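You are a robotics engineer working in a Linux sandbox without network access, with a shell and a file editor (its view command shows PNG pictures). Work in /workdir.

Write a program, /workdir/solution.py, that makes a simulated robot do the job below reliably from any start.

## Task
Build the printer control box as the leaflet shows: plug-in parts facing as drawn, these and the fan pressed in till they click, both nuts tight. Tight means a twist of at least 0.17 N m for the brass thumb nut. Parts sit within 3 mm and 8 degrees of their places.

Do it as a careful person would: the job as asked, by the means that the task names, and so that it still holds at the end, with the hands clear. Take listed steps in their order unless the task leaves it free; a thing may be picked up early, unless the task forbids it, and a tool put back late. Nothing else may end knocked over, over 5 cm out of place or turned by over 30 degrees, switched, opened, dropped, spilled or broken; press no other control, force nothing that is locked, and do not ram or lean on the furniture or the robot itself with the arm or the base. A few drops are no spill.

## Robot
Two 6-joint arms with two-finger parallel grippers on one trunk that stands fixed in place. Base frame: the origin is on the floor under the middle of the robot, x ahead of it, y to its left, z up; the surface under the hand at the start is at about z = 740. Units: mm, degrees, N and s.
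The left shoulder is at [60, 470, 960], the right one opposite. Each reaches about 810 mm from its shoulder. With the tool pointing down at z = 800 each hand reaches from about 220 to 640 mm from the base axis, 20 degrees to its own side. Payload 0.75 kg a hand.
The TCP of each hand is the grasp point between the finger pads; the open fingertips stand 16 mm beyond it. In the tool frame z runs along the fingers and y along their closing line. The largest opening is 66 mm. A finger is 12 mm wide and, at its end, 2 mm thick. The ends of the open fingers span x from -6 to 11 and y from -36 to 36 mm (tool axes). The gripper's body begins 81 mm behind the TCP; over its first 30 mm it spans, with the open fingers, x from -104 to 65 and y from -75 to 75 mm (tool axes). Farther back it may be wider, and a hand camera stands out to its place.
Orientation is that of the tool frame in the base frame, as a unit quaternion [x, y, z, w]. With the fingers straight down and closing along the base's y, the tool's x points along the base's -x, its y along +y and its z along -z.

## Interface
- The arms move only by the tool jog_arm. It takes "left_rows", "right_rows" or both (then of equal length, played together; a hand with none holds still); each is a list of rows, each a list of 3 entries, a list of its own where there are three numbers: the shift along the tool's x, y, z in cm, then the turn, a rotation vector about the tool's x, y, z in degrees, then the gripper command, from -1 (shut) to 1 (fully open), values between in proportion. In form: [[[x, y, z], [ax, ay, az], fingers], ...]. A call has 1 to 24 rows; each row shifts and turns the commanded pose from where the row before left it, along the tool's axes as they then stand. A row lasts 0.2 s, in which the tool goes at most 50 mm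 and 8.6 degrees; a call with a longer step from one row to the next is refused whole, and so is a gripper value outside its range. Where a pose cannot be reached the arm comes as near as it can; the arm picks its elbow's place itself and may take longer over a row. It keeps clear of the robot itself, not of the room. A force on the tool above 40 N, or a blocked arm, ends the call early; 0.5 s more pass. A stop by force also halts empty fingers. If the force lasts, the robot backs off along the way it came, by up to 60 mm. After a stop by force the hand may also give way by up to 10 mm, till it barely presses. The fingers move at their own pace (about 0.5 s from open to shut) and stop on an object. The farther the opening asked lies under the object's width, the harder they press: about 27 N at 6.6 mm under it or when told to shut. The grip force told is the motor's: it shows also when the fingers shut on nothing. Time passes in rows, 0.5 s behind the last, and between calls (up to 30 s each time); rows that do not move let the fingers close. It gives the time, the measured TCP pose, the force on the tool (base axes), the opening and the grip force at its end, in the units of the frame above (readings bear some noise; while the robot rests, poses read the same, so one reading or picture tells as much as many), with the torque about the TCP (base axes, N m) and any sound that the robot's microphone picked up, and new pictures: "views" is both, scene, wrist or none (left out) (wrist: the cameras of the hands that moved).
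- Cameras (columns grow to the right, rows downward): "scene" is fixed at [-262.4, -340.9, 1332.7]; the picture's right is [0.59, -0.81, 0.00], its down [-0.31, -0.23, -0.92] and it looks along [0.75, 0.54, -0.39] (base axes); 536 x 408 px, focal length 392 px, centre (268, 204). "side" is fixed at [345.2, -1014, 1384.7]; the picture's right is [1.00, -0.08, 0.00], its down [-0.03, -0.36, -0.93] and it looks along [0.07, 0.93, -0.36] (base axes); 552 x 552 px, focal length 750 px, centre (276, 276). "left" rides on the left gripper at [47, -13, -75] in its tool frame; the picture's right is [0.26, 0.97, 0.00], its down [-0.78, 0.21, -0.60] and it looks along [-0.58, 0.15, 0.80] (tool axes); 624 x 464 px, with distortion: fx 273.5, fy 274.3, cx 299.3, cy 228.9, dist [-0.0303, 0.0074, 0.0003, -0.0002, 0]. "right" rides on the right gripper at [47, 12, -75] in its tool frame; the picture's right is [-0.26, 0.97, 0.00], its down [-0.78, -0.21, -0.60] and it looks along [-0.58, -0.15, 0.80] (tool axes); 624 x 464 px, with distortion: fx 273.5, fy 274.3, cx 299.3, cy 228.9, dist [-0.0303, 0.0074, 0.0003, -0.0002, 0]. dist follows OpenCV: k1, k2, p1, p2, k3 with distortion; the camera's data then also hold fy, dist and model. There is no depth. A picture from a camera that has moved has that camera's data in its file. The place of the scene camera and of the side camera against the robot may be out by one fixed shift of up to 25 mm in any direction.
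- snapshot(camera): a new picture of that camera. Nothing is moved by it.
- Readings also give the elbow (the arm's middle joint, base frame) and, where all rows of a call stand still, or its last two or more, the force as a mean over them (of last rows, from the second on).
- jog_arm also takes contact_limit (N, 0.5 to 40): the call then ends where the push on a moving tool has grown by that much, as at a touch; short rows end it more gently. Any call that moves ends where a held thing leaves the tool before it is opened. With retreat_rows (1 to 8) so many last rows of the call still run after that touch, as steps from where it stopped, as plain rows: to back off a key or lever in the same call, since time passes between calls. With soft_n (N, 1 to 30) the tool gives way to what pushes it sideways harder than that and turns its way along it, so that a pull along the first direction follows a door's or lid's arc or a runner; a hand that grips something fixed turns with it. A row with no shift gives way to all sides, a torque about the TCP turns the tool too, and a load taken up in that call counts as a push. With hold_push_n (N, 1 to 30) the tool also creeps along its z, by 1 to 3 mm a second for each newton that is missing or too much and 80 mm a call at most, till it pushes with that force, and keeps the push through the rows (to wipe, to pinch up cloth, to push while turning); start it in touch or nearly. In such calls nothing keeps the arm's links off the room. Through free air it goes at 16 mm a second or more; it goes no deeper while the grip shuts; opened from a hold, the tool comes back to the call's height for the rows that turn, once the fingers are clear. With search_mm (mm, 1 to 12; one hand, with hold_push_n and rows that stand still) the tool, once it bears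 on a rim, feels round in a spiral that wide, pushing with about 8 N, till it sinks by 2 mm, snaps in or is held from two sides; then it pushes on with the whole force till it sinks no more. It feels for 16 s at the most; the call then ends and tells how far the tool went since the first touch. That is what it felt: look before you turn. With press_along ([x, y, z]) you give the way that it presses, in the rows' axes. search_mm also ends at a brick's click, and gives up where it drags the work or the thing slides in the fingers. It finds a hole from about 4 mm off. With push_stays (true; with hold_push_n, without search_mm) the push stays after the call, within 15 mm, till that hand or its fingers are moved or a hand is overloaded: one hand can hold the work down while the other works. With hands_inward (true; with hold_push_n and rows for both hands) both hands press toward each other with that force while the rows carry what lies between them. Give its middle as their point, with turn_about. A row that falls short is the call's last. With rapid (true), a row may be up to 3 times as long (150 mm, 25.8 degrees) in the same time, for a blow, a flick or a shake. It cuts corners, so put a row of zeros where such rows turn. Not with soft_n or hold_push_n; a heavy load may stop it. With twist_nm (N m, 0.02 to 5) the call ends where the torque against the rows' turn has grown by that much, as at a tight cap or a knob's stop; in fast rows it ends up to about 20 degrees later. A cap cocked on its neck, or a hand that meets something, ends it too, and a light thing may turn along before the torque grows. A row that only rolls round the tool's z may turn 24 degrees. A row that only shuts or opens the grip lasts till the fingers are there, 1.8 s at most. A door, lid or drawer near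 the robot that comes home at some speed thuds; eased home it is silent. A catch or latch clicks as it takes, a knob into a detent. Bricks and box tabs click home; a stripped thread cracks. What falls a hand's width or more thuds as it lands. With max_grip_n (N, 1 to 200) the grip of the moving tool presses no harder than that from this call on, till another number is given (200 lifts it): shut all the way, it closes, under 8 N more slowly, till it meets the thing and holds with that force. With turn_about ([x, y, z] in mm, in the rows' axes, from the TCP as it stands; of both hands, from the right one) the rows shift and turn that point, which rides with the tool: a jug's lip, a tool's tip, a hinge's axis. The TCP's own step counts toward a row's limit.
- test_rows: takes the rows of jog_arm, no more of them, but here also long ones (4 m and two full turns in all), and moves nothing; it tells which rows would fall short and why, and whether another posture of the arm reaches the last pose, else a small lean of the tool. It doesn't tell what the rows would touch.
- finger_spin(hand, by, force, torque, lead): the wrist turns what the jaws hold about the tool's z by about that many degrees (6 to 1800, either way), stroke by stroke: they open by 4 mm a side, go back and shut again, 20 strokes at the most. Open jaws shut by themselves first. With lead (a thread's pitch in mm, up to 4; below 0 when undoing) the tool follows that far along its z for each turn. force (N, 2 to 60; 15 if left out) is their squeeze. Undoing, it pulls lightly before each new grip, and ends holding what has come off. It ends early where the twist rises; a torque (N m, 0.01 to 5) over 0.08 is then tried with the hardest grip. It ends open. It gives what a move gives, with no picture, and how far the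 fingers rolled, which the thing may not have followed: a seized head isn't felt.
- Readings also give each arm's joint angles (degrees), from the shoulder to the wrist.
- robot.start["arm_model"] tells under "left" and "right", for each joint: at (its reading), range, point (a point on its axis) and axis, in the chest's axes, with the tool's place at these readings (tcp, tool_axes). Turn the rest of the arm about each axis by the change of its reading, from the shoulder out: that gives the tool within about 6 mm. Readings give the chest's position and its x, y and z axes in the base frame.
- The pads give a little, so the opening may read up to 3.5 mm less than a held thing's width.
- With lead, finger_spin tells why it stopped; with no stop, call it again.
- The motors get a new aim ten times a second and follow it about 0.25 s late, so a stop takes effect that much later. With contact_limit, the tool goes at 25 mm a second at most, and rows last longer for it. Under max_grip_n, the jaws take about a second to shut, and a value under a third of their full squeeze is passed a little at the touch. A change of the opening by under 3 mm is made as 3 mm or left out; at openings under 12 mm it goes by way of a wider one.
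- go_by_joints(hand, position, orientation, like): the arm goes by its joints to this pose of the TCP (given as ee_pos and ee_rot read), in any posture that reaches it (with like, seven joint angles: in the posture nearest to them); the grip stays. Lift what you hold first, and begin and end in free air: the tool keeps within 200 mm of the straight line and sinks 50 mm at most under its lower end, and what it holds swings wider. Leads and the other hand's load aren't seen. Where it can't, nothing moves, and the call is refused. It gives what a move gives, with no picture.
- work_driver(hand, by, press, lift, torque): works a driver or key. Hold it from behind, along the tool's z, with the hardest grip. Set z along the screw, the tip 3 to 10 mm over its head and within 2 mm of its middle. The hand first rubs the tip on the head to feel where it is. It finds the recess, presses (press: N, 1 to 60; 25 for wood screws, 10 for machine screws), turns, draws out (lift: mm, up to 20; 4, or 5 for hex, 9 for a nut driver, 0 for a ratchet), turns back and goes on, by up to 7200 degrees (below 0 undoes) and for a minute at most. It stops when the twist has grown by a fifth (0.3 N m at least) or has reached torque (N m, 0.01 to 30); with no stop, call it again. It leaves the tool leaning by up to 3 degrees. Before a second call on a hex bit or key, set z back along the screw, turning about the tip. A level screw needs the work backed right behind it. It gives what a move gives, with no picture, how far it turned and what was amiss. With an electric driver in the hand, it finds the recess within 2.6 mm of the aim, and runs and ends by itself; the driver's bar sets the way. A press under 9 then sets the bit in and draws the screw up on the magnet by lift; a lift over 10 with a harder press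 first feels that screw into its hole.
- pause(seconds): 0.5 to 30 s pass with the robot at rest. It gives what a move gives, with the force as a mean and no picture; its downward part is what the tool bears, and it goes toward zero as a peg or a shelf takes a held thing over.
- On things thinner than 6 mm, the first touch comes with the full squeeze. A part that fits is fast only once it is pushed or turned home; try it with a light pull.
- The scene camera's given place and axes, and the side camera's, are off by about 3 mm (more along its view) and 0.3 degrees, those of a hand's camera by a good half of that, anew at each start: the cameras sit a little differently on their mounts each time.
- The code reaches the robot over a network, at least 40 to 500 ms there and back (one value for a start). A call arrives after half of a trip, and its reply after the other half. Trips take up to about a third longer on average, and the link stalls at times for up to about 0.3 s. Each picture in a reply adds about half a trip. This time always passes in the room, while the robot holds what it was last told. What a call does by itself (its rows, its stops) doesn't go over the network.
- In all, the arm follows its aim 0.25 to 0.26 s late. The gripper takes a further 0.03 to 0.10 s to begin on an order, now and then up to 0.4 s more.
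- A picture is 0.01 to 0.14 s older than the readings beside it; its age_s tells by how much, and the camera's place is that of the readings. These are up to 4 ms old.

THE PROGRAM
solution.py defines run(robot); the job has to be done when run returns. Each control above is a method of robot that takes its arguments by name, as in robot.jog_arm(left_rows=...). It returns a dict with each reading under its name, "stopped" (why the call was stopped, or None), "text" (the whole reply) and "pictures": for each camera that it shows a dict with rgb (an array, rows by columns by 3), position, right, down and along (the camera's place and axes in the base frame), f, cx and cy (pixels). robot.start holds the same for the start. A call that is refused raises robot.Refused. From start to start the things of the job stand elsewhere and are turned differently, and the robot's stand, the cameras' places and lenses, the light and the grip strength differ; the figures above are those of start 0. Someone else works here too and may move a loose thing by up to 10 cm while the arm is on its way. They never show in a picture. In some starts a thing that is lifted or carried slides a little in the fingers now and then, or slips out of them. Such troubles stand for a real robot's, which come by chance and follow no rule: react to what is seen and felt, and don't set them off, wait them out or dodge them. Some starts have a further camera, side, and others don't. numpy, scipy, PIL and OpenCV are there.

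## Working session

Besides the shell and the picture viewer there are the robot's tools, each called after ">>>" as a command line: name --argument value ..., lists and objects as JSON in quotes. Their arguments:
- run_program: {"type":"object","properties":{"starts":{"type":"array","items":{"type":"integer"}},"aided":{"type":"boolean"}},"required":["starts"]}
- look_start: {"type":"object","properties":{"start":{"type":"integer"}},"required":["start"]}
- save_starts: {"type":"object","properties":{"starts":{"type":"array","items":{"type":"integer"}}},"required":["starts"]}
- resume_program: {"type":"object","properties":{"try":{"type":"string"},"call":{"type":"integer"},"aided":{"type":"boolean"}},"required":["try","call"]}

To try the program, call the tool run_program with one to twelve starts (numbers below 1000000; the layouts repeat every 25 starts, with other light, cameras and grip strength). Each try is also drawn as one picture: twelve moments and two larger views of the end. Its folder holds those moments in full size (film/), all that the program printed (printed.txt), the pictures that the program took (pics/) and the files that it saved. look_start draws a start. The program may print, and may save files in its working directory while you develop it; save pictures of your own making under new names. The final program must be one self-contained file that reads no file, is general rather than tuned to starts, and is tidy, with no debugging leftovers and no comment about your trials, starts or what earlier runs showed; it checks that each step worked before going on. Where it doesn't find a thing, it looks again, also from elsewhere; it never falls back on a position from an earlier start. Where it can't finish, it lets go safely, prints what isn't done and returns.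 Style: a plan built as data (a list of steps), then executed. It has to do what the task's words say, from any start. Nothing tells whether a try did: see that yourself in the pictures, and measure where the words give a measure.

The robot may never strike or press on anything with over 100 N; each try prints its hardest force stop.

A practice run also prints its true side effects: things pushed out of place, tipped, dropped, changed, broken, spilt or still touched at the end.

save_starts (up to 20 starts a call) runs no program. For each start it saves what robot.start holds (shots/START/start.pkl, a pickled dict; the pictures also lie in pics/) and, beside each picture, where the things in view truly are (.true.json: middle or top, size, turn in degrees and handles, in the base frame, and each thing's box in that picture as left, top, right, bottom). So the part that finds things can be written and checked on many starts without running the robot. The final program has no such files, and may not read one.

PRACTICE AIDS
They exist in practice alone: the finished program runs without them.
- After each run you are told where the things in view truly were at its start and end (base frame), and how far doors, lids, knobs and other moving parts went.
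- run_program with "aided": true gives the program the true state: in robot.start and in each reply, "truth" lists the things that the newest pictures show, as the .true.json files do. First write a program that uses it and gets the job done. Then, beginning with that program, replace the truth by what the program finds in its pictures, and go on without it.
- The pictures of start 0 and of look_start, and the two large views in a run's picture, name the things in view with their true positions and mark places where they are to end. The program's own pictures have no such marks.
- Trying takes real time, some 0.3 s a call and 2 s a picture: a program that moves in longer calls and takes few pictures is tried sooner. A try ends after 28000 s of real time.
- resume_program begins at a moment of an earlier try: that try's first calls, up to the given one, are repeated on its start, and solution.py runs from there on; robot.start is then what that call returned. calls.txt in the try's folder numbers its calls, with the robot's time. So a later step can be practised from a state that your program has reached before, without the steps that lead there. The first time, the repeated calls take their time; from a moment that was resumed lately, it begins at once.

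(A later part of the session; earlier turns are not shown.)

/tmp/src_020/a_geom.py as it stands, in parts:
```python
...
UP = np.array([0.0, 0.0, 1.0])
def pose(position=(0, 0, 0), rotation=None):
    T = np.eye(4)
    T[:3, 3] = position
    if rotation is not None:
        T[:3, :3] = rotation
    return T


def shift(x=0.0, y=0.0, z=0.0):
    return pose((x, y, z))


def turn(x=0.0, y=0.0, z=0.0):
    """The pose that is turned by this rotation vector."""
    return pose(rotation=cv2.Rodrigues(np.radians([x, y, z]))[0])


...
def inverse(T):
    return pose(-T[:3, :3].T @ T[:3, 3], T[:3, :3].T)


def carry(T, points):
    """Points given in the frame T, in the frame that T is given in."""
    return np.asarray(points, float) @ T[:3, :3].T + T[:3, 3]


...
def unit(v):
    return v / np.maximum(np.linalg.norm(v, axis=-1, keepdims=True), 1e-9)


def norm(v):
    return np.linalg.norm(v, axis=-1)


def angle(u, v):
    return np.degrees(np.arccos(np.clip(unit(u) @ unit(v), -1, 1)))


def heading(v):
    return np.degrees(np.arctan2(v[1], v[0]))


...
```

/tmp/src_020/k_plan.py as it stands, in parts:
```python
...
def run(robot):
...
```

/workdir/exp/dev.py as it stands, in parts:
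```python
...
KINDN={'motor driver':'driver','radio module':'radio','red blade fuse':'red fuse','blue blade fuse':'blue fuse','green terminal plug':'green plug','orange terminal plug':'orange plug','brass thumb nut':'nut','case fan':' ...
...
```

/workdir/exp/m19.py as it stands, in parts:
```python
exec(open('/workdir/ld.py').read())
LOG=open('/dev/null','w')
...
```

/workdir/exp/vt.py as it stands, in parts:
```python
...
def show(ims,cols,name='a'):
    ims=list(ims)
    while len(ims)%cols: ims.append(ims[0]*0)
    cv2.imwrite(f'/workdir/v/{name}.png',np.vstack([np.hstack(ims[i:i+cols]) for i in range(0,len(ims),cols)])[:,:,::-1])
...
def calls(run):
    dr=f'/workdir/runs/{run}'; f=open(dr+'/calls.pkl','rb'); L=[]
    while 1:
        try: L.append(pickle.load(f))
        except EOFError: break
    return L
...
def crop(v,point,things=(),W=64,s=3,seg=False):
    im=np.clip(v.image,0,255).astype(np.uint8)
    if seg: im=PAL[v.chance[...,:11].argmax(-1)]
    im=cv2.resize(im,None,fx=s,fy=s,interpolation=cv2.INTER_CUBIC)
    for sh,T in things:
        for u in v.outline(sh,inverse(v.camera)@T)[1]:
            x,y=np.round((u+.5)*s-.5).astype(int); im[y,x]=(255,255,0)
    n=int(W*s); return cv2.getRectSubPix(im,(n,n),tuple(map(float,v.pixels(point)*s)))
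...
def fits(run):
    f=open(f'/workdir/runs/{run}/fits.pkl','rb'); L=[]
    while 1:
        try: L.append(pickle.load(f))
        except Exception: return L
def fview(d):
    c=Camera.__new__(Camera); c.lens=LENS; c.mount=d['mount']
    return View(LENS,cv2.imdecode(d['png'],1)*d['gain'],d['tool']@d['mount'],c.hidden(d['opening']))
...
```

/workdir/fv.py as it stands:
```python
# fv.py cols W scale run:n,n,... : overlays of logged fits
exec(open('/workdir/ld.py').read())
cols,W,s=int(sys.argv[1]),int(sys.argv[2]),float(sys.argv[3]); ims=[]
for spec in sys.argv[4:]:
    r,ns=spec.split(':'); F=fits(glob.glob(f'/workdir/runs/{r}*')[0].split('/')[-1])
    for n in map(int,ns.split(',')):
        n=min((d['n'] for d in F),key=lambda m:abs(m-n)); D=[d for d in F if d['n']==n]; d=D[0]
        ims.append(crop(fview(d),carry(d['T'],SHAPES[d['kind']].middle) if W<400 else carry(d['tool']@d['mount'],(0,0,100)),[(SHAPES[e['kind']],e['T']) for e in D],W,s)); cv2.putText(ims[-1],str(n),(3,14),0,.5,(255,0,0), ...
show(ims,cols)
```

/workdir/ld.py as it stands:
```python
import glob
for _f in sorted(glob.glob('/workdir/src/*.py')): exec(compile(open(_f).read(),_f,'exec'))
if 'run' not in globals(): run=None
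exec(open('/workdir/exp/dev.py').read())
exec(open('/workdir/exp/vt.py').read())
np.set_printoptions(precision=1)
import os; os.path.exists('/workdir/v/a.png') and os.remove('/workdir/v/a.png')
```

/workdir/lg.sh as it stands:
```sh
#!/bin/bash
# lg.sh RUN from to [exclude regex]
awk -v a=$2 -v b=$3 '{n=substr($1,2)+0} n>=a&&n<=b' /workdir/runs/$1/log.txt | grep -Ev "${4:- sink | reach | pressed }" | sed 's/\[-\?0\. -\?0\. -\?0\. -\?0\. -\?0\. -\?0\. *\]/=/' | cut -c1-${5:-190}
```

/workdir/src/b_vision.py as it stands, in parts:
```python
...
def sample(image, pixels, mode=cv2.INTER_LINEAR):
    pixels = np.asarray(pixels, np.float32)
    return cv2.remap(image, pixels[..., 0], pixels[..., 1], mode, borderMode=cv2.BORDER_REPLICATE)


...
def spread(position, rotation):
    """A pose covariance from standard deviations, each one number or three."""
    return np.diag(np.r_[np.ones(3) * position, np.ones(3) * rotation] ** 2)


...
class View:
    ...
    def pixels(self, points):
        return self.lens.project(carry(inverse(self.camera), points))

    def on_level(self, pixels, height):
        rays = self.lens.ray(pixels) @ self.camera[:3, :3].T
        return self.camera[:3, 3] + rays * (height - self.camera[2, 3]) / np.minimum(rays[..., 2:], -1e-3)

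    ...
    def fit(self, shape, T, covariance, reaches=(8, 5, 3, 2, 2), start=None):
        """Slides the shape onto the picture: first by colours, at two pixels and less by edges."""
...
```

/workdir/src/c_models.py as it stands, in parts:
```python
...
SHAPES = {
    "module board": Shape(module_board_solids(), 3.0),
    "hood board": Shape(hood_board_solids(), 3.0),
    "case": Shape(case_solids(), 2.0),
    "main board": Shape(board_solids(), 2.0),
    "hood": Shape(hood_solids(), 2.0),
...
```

```bash
cd /workdir && python3 fv.py 4 110 3 021_start0:287,291,296,345 021_start9:504,562 021_start4:289,293 2>&1 | tail -3; ./lg.sh 021_start4 203 232 "reach" 130; ./lg.sh 021_start4 274 302 "" 130;  ./lg.sh 021_start11 236 262 "" 130
```

```text
#203 == STEP 2 lay the main board on its pins
#203 way main board 0 0.00 [('left', 14, 0, 0, [346, 109, 753], 0)] 2
#207 see main board 0.67 0.90 [-0.5 0.6 0.3 0. -0. 0.2]
#212 see main board 0.62 0.87 [0.5 -0.2 -0.1 -0.1 -0. -0. ]
#217 grip 14 13.30
#222 in hand NEW 0.11 0.14 0.55 [0.2 -0.1 0.1 -0.5 1.3 0.4] 0.00
#228 TROUBLE the main board slipped out of the fingers
#274 box case 0.87 0.88 [0.9 -0.9 -0.5 0.3 -0.3 -0. ]
#274 confirm main board 0.58 0.93 [0.6 -0.4 0.9 -0.1 0.2 0.1] true [1. 0. 0.2] yaw0 tilt0 case[349, 109]-89
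#274 == STEP 3 plug the driver into socket X
#274 way driver 1 0.00 [('left', 21, 1, 0, [378, 150, 753], 0)] 2
#279 see driver 0.64 0.90 [-0.6 0.7 0.2 2.1 1.6 1.6]
#284 see driver 0.67 0.89 [-0. 0.3 0.1 -0. 0.1 -0.2]
#287 grip 21 19.90
#292 in hand NEW 0.60 0.64 0.91 [-0.2 0. -1.1 -0.6 -3.6 0.1] 19.90
#295 in hand SLID 0.07 0.34 0.81 [0.9 -0.2 1.7 0.1 -1.6 -0.5] 12.60
#295 box main board 0.66 0.87 [0.2 0.4 0.1 -0.2 -0.5 0.1]
#295 TROUBLE the driver lay askew in the fingers
#297 in hand  0.34 0.38 0.81  12.60
#300 in hand  0.18 0.37 0.82  12.60
#301 TROUBLE the left hand met something on its way
#236 box case 0.91 0.89 [-1.3 -0.7 1.7 -0.4 0.6 -0.3]
#236 confirm main board 0.63 0.85 [0.4 0.4 0.7 0.2 -0.1 0.1] true [1. 1. 0.2] yaw0 tilt0 case[402, 65]-89
#236 == STEP 3 plug the driver into socket X
#236 way driver 1 0.00 [('left', 21, 1, 0, [433, 111, 753], 0)] 2
#240 see driver 0.69 0.92 [-0.2 -0.3 0.2 2.4 0.3 0.9]
#244 see driver 0.65 0.91 [-0. 0.1 -0.1 0.3 0.3 -0.1]
#246 grip 21 19.80
#251 in hand NEW 0.53 0.75 0.90 [-0.8 0. 0. -0.1 -0.6 0.1] 19.80
#254 in hand SLID 0.09 0.38 0.84 [0.4 -0.2 2.3 0.4 -3.6 0.2] 12.60
#254 box main board 0.68 0.84 [0.3 0.1 2.3 -0.5 0.1 0.1]
#254 TROUBLE the driver lay askew in the fingers
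#256 in hand  0.41 0.42 0.84  12.60
#259 in hand  0.37 0.41 0.82  12.40
#261 TROUBLE the left hand met something on its way
```

View /workdir/v/a.png

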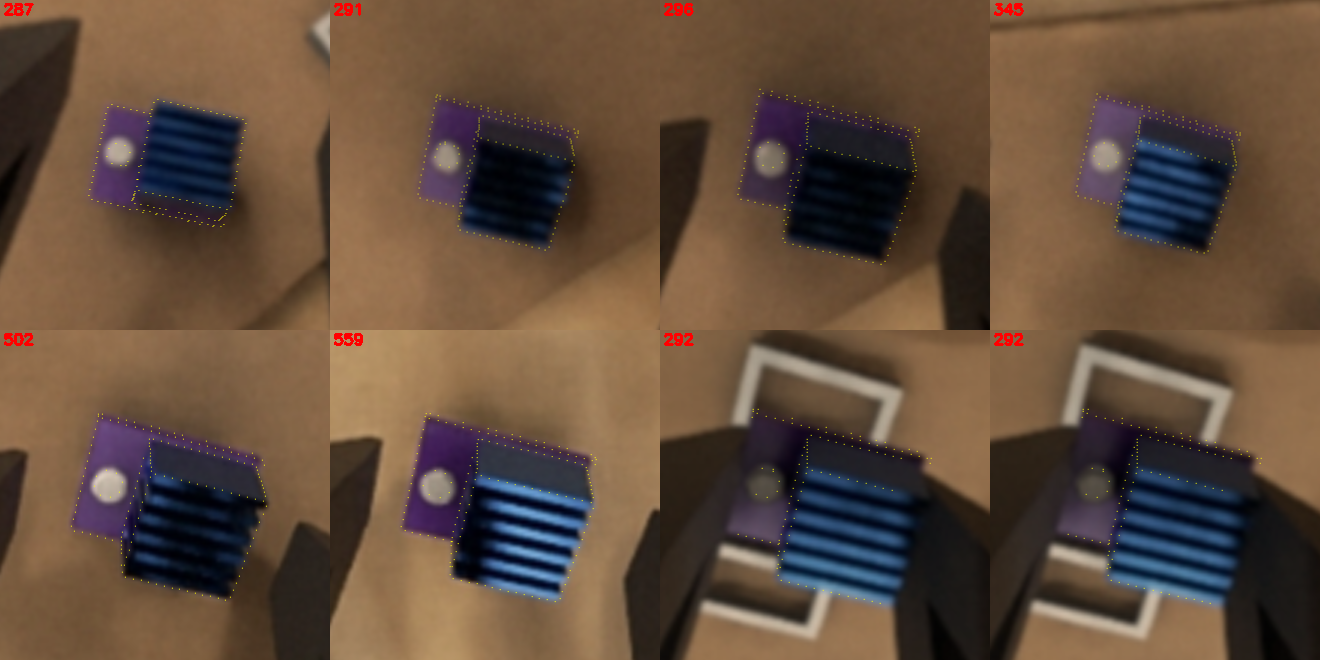

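```bash
cd /workdir; export OMP_NUM_THREADS=1; cat > /tmp/a.py <<'EOF'
exec(open('/workdir/ld.py').read())
def pic(run,n):
    L=sorted(glob.glob(f'/workdir/runs/{run}/pics/*.png'),key=lambda p:abs(int(os.path.basename(p).split('_')[0])-n))
    return cv2.putText(np.ascontiguousarray(cv2.imread(L[0])[20:300,130:480,::-1]),run[4:]+' '+os.path.basename(L[0])[:-4],(3,14),0,.5,(255,0,0),1)
show([pic('021_start0',925),pic('021_start0',931),pic('021_start4',807),pic('021_start4',958),pic('021_start4',964),pic('021_start9',870)],3)
EOF
python3 /tmp/a.py; cat >> exp/vt.py <<'EOF'
def pic(run,n,win=np.s_[20:300,130:480],s=1):
    L=sorted(glob.glob(f'/workdir/runs/{run}/pics/*.png'),key=lambda p:abs(int(os.path.basename(p).split('_')[0])-n))
    im=cv2.resize(np.ascontiguousarray(cv2.imread(L[0])[win][...,::-1]),None,fx=s,fy=s,interpolation=cv2.INTER_AREA if s<1 else cv2.INTER_CUBIC)
    return cv2.putText(im,run[4:]+' '+os.path.basename(L[0])[:-4],(3,14),0,.5,(255,0,0),1)
EOF
./lg.sh 021_start0 919 947 "halo" 150;  ./lg.sh 021_start4 795 807 "halo" 150; ./lg.sh 021_start4 949 965 halo 150
```

```text
#919 pressed home True -0.15 [0. 0. 0.9] yaw-180 tilt1 case[352, 158]-90
#919 == STEP 9 plug the blue fuse into socket 15A
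#931 search blue fuse [324. 448. 753.] [('driver', 0.3, 0.57, 158), ('blue fuse', 0.88, 0.79, 591)]
#931 TROUBLE no hand could get a grip on the blue fuse
#947 search blue fuse [320. 452. 753.] [('driver', 0.41, 0.58, 194), ('blue fuse', 0.8, 0.74, 479)]
#947 TROUBLE no hand could get a grip on the blue fuse
#795 released True [0.4 0. 1.4] yaw0 tilt2 case[350, 109]-89
#795 == STEP 8 plug the red fuse into socket 10A
#807 search red fuse [356. 268. 753.] [('red fuse', 0.79, 0.88, 668)]
#807 TROUBLE no hand could get a grip on the red fuse
#949 pressed home True -0.63 [0.4 0.6 0.9] yaw179 tilt0 case[350, 109]-89
#949 == STEP 10 plug the green plug into socket POWER
#962 search green plug [392. -12. 753.] [('green plug', 0.76, 0.91, 1122)]
#965 front green plug [0. -9.4] 1
#965 TROUBLE no hand could get a grip on the green plug
```

View /workdir/v/a.png

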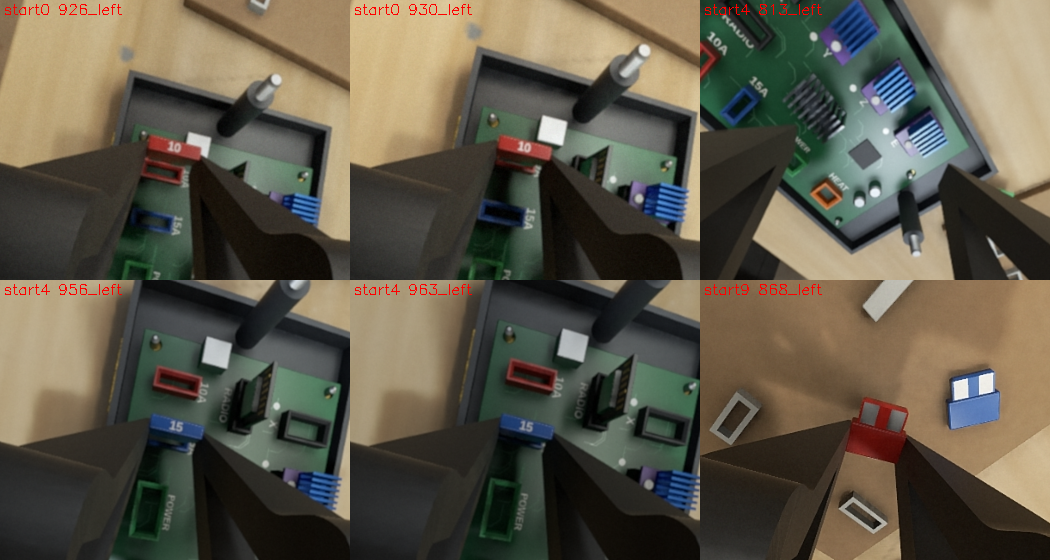

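```bash
cd /workdir && export OMP_NUM_THREADS=1; sed -n '1,3p;300,303p' runs/021_start0/calls.txt | cut -c1-120; wc -l runs/021_start0/calls.txt; grep -c REFUSED runs/021_start0/log.txt; python3 - <<'EOF'
s=open('/workdir/exp/vt.py').read()
s=s[:s.index('def pic(run')]+'''@functools.lru_cache(None)
def picmap(run):
    N=[i for i,c in enumerate(calls(run)) if c[0]=='snapshot']
    L=sorted(glob.glob(f'/workdir/runs/{run}/pics/*.png'),key=lambda p:int(os.path.basename(p).split('_')[0]))
    return dict(zip(N,L[-len(N):]))
def pic(run,n,win=np.s_[20:300,130:480],s=1):
    M=picmap(run); n=min(M,key=lambda k:abs(k-n))
    im=cv2.resize(np.ascontiguousarray(cv2.imread(M[n])[win][...,::-1]),None,fx=s,fy=s,interpolation=cv2.INTER_AREA if s<1 else cv2.INTER_CUBIC)
    return cv2.putText(im,run[4:]+f' {n}',(3,14),0,.5,(255,0,0),1)
'''
open('/workdir/exp/vt.py','w').write(s)
EOF
cat > pv.py <<'EOF'
# pv.py cols scale run:n,n ... : raw pictures (scale<1: whole picture, else the middle)
exec(open('/workdir/ld.py').read())
s=float(sys.argv[2])
show([pic(a.split(':')[0],int(n),np.s_[:,:] if s<1 else np.s_[20:300,130:480],s) for a in sys.argv[3:] for n in a.split(':')[1].split(',')],int(sys.argv[1]))
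EOF
python3 pv.py 3 1 021_start0:928,931 021_start4:807,959,965 021_start9:870
```

```text
1 0.8 s go_by_joints
2 1.6 s go_by_joints
3 5.0 s jog_arm
300 687.4 s go_by_joints
301 688.7 s jog_arm
302 689.8 s go_by_joints
303 690.8 s go_by_joints
1931 runs/021_start0/calls.txt
0
```

View /workdir/v/a.png

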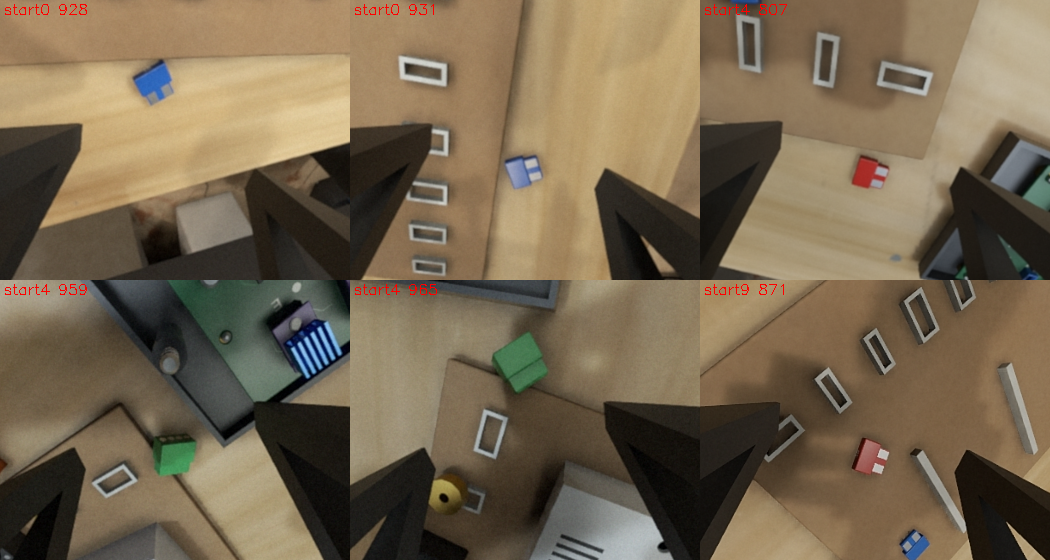

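```bash
cd /workdir; ./lg.sh 021_start2 1005 1042 "" 130; echo; ./lg.sh 021_start11 1750 1786 "sink|halo" 150; python3 fv.py 3 170 2 021_start2:1021,1040 021_start11:1768; cp v/a.png v/b.png;  python3 pv.py 3 1 021_start2:1021,1027,1036,1040 021_start11:1762,1772
```

```text
#1006 grip 19 17.80
#1011 in hand NEW 0.41 0.65 0.70 [-0.3 -0.2 -0.3 -0.4 -0.7 2.1] 17.80
#1015 in hand  0.34 0.68 0.81  17.80
#1015 box main board 0.60 0.92 [0.6 0.5 1.8 0.5 0.4 -0.1]
#1019 in hand  0.47 0.64 0.90  17.80
#1019 box main board 0.55 0.92 [-0.3 -0.2 -0.1 -0. 0. 0.1]
#1023 feeler [0. 0.]
#1029 entered blue fuse 0.04 true [0.4 -0.4 6.9] yaw-178 tilt2 case[401, 65]-89
#1036 rose 1.55 0.64
#1040 in hand  0.25 0.57 0.91  17.80
#1040 box main board 0.33 0.87 [-1. -0.7 -0.1 0. 0. 0.1]
#1040 TROUBLE the case was not where it had been
#1042 in hand  0.22 0.59 0.90  17.80

#1750 reach 1 [0.8 0.3 0.8] [-0.7 -1.5] [-1.9 1.7]
#1752 in hand  0.82 0.82 0.74  22.10
#1752 box hood 0.82 0.90 [-0.3 -0.1 -0.2 -0. -0. -0. ]
#1756 reach 4 [-0.2 0.4 -0.8] [-0.7 -2. ] [-1.9 -0.7]
#1756 feeler [0. 0.]
#1763 entered nut 4.68 true [-0.4 -0. 2. ] yaw-120 tilt180 case[404, 67]-89
#1773 box hood 0.87 0.90 [0.1 -0.2 -0.8 -0. 0. -0.1]
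#1773 confirm nut 0.84 0.72 [0.6 -0.6 -7.4 -0.5 0.1 0.5] true [-0.4 -0. -6. ] yaw-120 tilt180 case[404, 67]-89
#1785 search nut [408. -12. 794.8] [('nut', 0.84, 0.79, 921)]
#1785 TROUBLE the nut was not on its seat
```

```bash
cd /workdir && export OMP_NUM_THREADS=1; cp v/a.png v/c.png; cat > /tmp/a.py <<'EOF'
exec(open('/workdir/ld.py').read())
ims=[]
S=SHAPES['nut']; FL=shift(z=9)@turn(x=180)@shift(z=-9)
for run in ('021_start11','021_start1','021_start9','021_start0','021_start4'):
    C=calls(run); out=[]
    for d in fits(run):
        if d['kind']!='nut' or d['tag']!='see': continue
        L=[t for t in C[d['n']][2].get('truth',[]) if 'nut' in t['name']]
        if not L: continue
        t=min(L,key=lambda t:norm(t['centre']-d['T'][:3,3]))
        if t['centre'][2]>785 and run!='021_start11' or d['n']>1800: continue
        v=fview(d); a,b=[v.fit(S,d['T']@F,spread(1,2),(2,2,2)) for F in (pose(),FL)]
        out.append(f"{d['n']} t{t['tilt']}/{angle(d['T'][:3,2],UP):.0f} {100*a.edges:.0f}:{100*b.edges:.0f}")
        if run=='021_start11' and d['n']>1600 or len(out)==1: ims.append(cv2.putText(crop(v,carry(d['T'],S.middle),[],100,2),out[-1],(2,12),0,.4,(255,0,0),1))
    print(run,*out,sep=' | ')
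show(ims[:18],6)
EOF
python3 /tmp/a.py
```

```text
021_start11 | 1359 t0/0 84:52 | 1365 t0/0 82:51 | 1387 t1/0 95:65 | 1391 t0/0 86:55 | 1395 t0/0 86:53 | 1416 t0/1 91:58 | 1421 t0/0 94:62 | 1425 t0/0 92:59 | 1442 t0/0 92:59 | 1450 t0/0 89:56 | 1495 t0/0 89:54 | 1498 t0/0 92:59 | 1508 t0/1 96:61 | 1518 t0/1 86:53 | 1522 t0/1 92:57 | 1532 t0/1 91:58 | 1538 t0/1 91:58 | 1548 t0/1 82:52 | 1551 t0/1 94:62 | 1561 t0/1 88:56 | 1571 t0/1 89:59 | 1580 t0/1 87:55 | 1586 t0/1 80:55 | 1591 t0/1 85:59 | 1599 t0/1 88:59 | 1664 t0/179 56:87 | 1671 t0/179 55:88 | 1696 t90/102 41:50 | 1701 t90/102 55:50 | 1705 t90/102 57:48 | 1726 t180/4 58:57 | 1731 t180/1 78:72 | 1737 t180/1 74:75 | 1795 t180/0 87:83 | 1800 t180/0 85:83
021_start1 | 1217 t0/1 89:58 | 1221 t0/1 86:55 | 1247 t0/1 92:61 | 1251 t0/0 96:63
021_start9 | 1259 t0/1 92:59 | 1264 t0/1 95:63 | 1289 t0/1 93:60 | 1294 t0/1 95:59 | 1302 t0/1 86:56 | 1456 t40/40 95:59 | 1460 t40/40 93:59
021_start0 | 1352 t0/0 87:55 | 1356 t0/0 88:56 | 1381 t0/0 97:66 | 1386 t0/0 86:56 | 1394 t0/0 84:53 | 1591 t0/0 76:56 | 1599 t0/0 83:55 | 1624 t0/1 92:61 | 1629 t0/1 76:52 | 1638 t0/0 86:56
021_start4 | 1233 t0/1 86:57 | 1239 t0/1 88:56 | 1263 t0/0 68:40 | 1268 t0/1 85:56 | 1275 t0/1 83:53 | 1462 t4/3 85:54 | 1467 t4/4 86:54
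```

View /workdir/v/c.png

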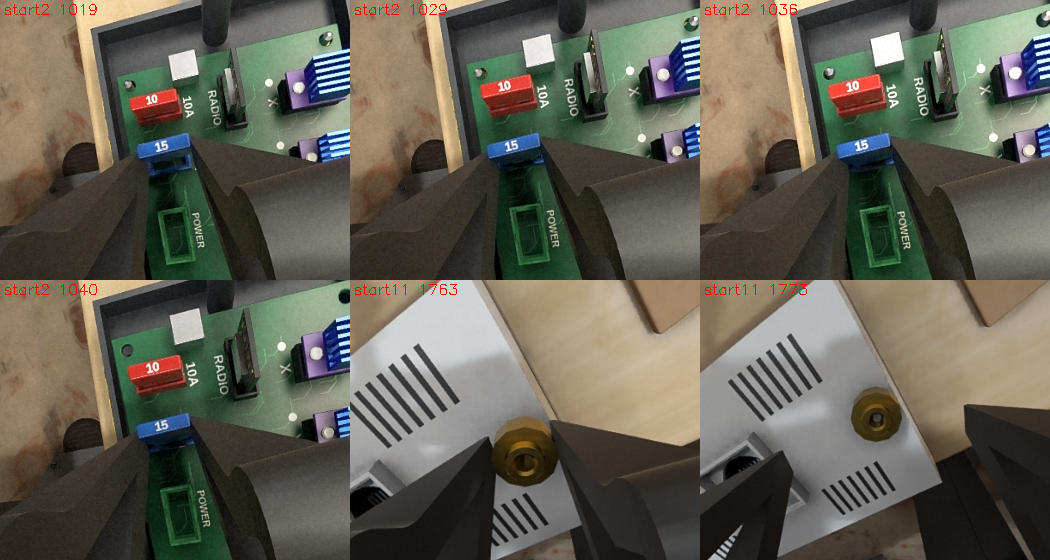

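```bash
cd /workdir && export OMP_NUM_THREADS=1; cat > exp/m20.py <<'EOF'
exec(open('/workdir/ld.py').read())
import collections
RUNS=sys.argv[1:]
for run in RUNS:
    C=calls(run); D=collections.defaultdict(list)
    for d in fits(run):
        if d['tag'] not in('see','box'): continue
        L=[t for t in C[d['n']][2].get('truth',[]) if KINDN.get(t['name'])==d['kind']]
        if not L: continue
        m=carry(d['T'],SHAPES[d['kind']].middle); t=min(L,key=lambda t:norm(t['centre']-m))
        D[d['hand'][0]+' '+d['kind'][:3]+('^' if t['tilt']<10 else '_')+('b' if d['tag']=='box' else '')].append(m[2]-t['centre'][2])
    print(run[4:],*[f'{k} {np.mean(v):.1f}~{np.std(v):.1f}' for k,v in sorted(D.items())],sep=' |')
EOF
python3 exp/m20.py 021_start{0,1,2,4,9,11}; awk '{n=substr($1,2)+0} n>=1023 && n<=1036' runs/021_start2/log.txt | cut -c1-100;  ./lg.sh 021_start1 325 438 "reach|box|rose" 110
```

```text
start0 |l cas^ 0.2~0.1 |l cas^b 0.5~0.0 |l dri^ 2.9~1.6 |l dri_ 0.6~1.1 |l fan^ 1.0~0.2 |l gre^ 0.6~0.2 |l gre_ 1.3~2.1 |l hoo^ -0.8~0.1 |l hoo^b -1.1~0.3 |l mai^ 0.3~0.0 |l mai^b 0.7~0.2 |l nut^ 1.2~0.3 |l ora^ -1.2~0.4 |l ora_ -1.9~1.1 |l rad^ 1.5~0.2 |l red_ -1.4~0.0 |r gre^ -0.9~0.0 |r gre_ -1.5~0.3 |r hoo^ 0.9~0.1 |r mai^b -0.7~0.1 |r nut^ 0.4~0.4
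start1 |l blu_ 0.2~0.3 |l cas^ 1.2~0.0 |l cas^b -0.9~0.0 |l dri^ 3.8~1.6 |l dri_ 0.7~0.6 |l hoo^ -2.4~0.1 |l hoo^b -1.8~0.3 |l mai^ 1.8~0.1 |l mai^b -0.1~0.3 |l nut^ 0.6~0.4 |l rad^ 1.4~0.0 |l red_ -0.9~0.8 |r fan^ 0.3~0.1 |r gre^ -2.0~0.6 |r hoo^ -0.3~0.1 |r hoo^b -1.4~0.4 |r mai^b -0.3~0.1 |r nut^ 0.8~0.2 |r ora^ -3.0~0.3 |r ora_ -1.2~0.2
start2 |l blu_ -1.6~0.4 |l cas^ 0.7~0.2 |l cas^b -0.6~0.0 |l dri^ 3.8~1.3 |l dri_ 0.4~0.4 |l mai^ 1.6~0.2 |l mai^b 0.4~0.2 |l rad^ 1.0~0.1 |l red_ -0.2~1.0 |r blu_ -1.3~0.5 |r gre^ -1.5~0.3 |r gre_ 1.5~0.0 |r mai^b 0.6~2.1 |r mai_b 750.0~1.4 |r ora^ -1.7~0.6 |r ora_ -1.3~0.1 |r red_ -0.5~0.1
start4 |l blu_ -1.3~0.0 |l cas^ -0.5~0.1 |l cas^b -0.5~0.0 |l dri^ 2.4~1.6 |l dri_ 2.3~5.5 |l hoo^ -1.9~0.1 |l hoo^b -2.2~0.4 |l mai^ 0.4~0.1 |l mai^b -0.2~0.3 |l nut^ -0.0~0.4 |l ora^ -1.6~0.1 |l rad^ 0.2~0.1 |r fan^ 0.2~0.1 |r hoo^ -0.9~0.1 |r hoo^b 0.2~0.4 |r mai^b 1.4~0.0 |r nut^ 0.8~0.7 |r ora^ 0.9~0.0 |r ora_ -1.8~0.5
start9 |l blu_ -1.2~0.5 |l cas^ -0.1~0.3 |l cas^b 0.0~0.0 |l dri^ 3.3~0.8 |l dri_ -0.1~0.5 |l gre^ 1.5~0.2 |l hoo^ -1.2~0.2 |l hoo^b -1.4~0.3 |l mai^ 1.0~0.1 |l mai^b 0.7~0.2 |l nut^ 1.0~0.3 |l nut_ 1.2~0.1 |l rad^ 0.7~0.1 |l red_ -2.2~0.6 |r fan_ 0.4~0.0 |r gre^ 0.1~0.0 |r gre_ -1.7~0.2 |r hoo^ 0.5~0.0 |r hoo^b -2.3~0.1 |r mai^b -1.5~0.0 |r nut^ 0.6~0.6 |r ora^ -1.6~0.2 |r ora_ -0.2~0.1
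start11 |l blu_ 0.6~3.6 |l cas^ 1.6~0.2 |l cas^b 1.7~0.0 |l dri^ 2.6~1.7 |l dri_ 1.7~2.7 |l hoo^b -0.0~0.3 |l mai^ -0.1~0.3 |l mai^b 2.2~0.2 |l nut^ 1.9~0.5 |l ora_ -1.4~0.0 |l rad^ 0.1~0.2 |l red_ -1.0~0.2 |r blu_ -1.1~0.0 |r gre^ -0.8~0.7 |r gre_ 0.2~0.1 |r hoo^ -0.5~0.2 |r hoo^b -1.8~0.4 |r mai^b 0.4~0.4 |r nut^ 1.1~1.5 |r nut_ -2.5~1.3 |r ora_ -1.5~0.5
#1023 reach 3 [0. 0.3 -0.8] [0.4 -1.1] [0.4 0.4]
#1023 feeler [0. 0.]
#1024 sink 6.00 [-0.4 0.4 7.4] 3.90
#1025 sink 4.50 [0.1 0.6 6.9] 6.10
#1026 sink 3.00 [0.3 0.7 6.4] 6.60
#1027 sink 1.50 [0.3 0.9 6. ] 7.30
#1029 entered blue fuse 0.04 true [0.4 -0.4 6.9] yaw-178 tilt2 case[401, 65]-89
#1030 pressed 6 [0.3 1.6 5.4] [-3.2, -4.7, 11.3] False
#1031 pressed 9 [0.3 1.7 4.9] [-4.9, -6.3, 12.9] False
#1032 pressed 12 [0.2 1.7 4.2] [-2.3, -2.5, 17.1] False
#1036 rose 1.55 0.64
#328 in hand NEW 0.44 0.64 0.87 [-0.2 -0.6 0.2 2.6 0.6 0.9] 20.10
#332 in hand  0.68 0.76 0.94  20.10
#335 in hand  0.60 0.73 0.94  20.10
#339 feeler [0. 0.]
#340 sink 6.00 [2. -1.5 9.8] 14.10
#342 entered driver -3.79 true [2. -2. 7.9] yaw1 tilt0 case[347, 61]-90
#350 in hand  0.64 0.72 0.95  20.10
#352 feeler [1. 0.]
#353 sink 6.00 [1.7 -1.6 9.7] 11.40
#355 entered driver -3.67 true [2. -3. 7.9] yaw-0 tilt0 case[347, 61]-90
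#362 in hand  0.61 0.73 0.95  20.10
#366 feeler [-1. 0.]
#367 sink 6.00 [0.5 1. 8.7] 15.70
#368 sink 4.50 [0.6 1.1 8.6] 20.10
#370 entered driver -2.60 true [-0. -0. 6.9] yaw1 tilt1 case[347, 61]-90
#377 in hand  0.57 0.73 0.95  20.10
#379 feeler [0. 0.9]
#380 sink 6.00 [-0.2 -0.3 8.2] 13.20
#381 sink 4.50 [0. -0.6 8.1] 9.30
#383 entered driver -2.05 true [-0.9 -1. 5.9] yaw1 tilt1 case[348, 60]-90
#384 pressed 6 [0.4 -0.5 8.1] [0.7, 0.8, 16.7] False
#391 in hand  0.61 0.77 0.95  20.10
#392 feeler [0. -0.9]
#393 sink 6.00 [0.5 0.1 8.1] 10.80
#394 sink 4.50 [0.4 0.2 8.2] 14.60
#396 entered driver -2.22 true [-0.1 -2. 6.9] yaw1 tilt1 case[348, 60]-90
#403 in hand  0.67 0.75 0.94  20.10
#406 feeler [0. 0.]
#407 sink 6.00 [0.7 0.2 8.4] 9.20
#408 sink 4.50 [0.8 0.2 8.4] 11.40
#410 entered driver -2.39 true [-0. -2. 6.9] yaw1 tilt1 case[348, 60]-90
#411 pressed 6 [0.9 0.3 8.3] [1.0, 1.4, 17.1] False
#418 in hand  0.56 0.67 0.95  19.80
#420 feeler [2.1 0. ]
#421 sink 6.00 [-0. 0.3 5.5] 2.00
#422 sink 4.50 [0.7 -0.8 4.5] 3.80
#423 sink 3.00 [0.9 -0.8 3.6] 10.50
#424 sink 1.50 [0.9 -0.8 3.6] 9.70
#425 sink 0.00 [1. -0.8 3.6] 13.10
#427 entered driver 2.37 true [1. -2.1 1.9] yaw1 tilt1 case[348, 59]-90
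#428 pressed 6 [1. -0.7 3.5] [0.0, 0.2, 17.1] False
#429 pressed 9 [1. -0.7 3.5] [0.9, 0.7, 18.5] False
#430 pressed 12 [1.1 -0.7 3.5] [1.3, -1.7, 20.9] False
#431 !! ['heard: snap']
#431 pressed 15 [0.9 -0.5 2.7] [1.3, -0.9, 25.4] True
#438 released True [0. 0. 0.9] yaw1 tilt0 case[348, 59]-90
#438 == STEP 4 plug the driver into socket Y
#438 way driver 94 3.85 [('left', 21, 49, 44, [340, 332, 740], 0), ('left', 21, 0, 0, [381, 69, 753], 0)] 6
```

```bash
cd /workdir && export OMP_NUM_THREADS=1; sed -n 61,69p exp/vt.py; cat > /tmp/a.py <<'EOF'
exec(open('/workdir/ld.py').read())
S=SHAPES['driver']; acc={k:[] for k in('top','pcb','side','sidepcb')}; s=14
def rect(v,T,pts): return sample(v.image,v.pixels(carry(T,pts)),cv2.INTER_CUBIC)
g=(np.arange(-14*s,14*s)+.5)/s; A,B=np.meshgrid(g,g)
for run,dz in (('021_start0',.6),('021_start1',.5),('021_start2',.6),('021_start9',.6),('021_start4',0)):
    C=calls(run)
    for d in fits(run):
        if d['kind']!='driver' or d['tag']!='see': continue
        L=[t for t in C[d['n']][2].get('truth',[]) if 'driver' in t['name']]; m=carry(d['T'],S.middle)
        if not L: continue
        t=min(L,key=lambda t:norm(t['centre']-m)); v=fview(d)
        if t['tilt']<2:
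            z=(740 if t['centre'][2]<754 else 748)+dz; p=v.on_level(v.pixels(carry(d['T'],(0,0,15))),z+15)
            f=v.fit(S,shift(p[0],p[1],z)@turn(z=heading(d['T'][:3,0])),spread((2,2,.01),(.01,.01,3)),(4,3,2,2)); T=f.T
            c=carry(inverse(T),v.camera[:3,3])
            if abs(c[0])>25 and abs(c[1])<25:
                sg=np.sign(c[0])
                acc['top'].append(rect(v,T,np.dstack([-sg*B,A,A*0+21]))); acc['pcb'].append(rect(v,T,np.dstack([-sg*B,A,A*0+10.6])))
        else:
            T=d['T']; c=unit(carry(inverse(T),v.camera[:3,3])-S.middle)
            if abs(c[0])>.9: acc['side'].append(rect(v,T,np.dstack([A*0+np.sign(c[0])*6.7,A,10.5-B])))
print({k:len(v) for k,v in acc.items()})
ims=[]
for k in('top','pcb','side'):
    im=np.clip(np.mean(acc[k],0)*1.6,0,255).astype(np.uint8)
    for x in range(-10,11,5):
        for y in range(-10,11,5): cv2.drawMarker(im,(int((14+x)*s),int((14+y+(.5 if k=='side' else 0))*s)),(255,255,0),0,5)
    ims.append(im)
show(ims,3)
EOF
python3 /tmp/a.py
```

```text
def rectify(img,T,w,h,z,s):
    X,Y=np.meshgrid((np.arange(w*s)+.5)/s-w/2,h/2-(np.arange(h*s)+.5)/s)
    return samp(img,LENS.project(carry(T,np.dstack([X,Y,X*0+z]))),cv2.INTER_CUBIC)
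def grid(im,w,h,s,step=10):
    for x in range(-int(w/2//step)*step,int(w/2)+1,step):
        u=int((x+w/2)*s); im[::4,min(u,im.shape[1]-1)]=(255,255,255); cv2.putText(im,str(x),(u-8,10),0,.35,(255,0,0))
    for y in range(-int(h/2//step)*step,int(h/2)+1,step):
        v=int((h/2-y)*s); im[min(v,im.shape[0]-1),::4]=(255,255,255); cv2.putText(im,str(y),(0,v+4),0,.35,(255,0,0))
    return im
{'top': 81, 'pcb': 81, 'side': 32, 'sidepcb': 0}
```

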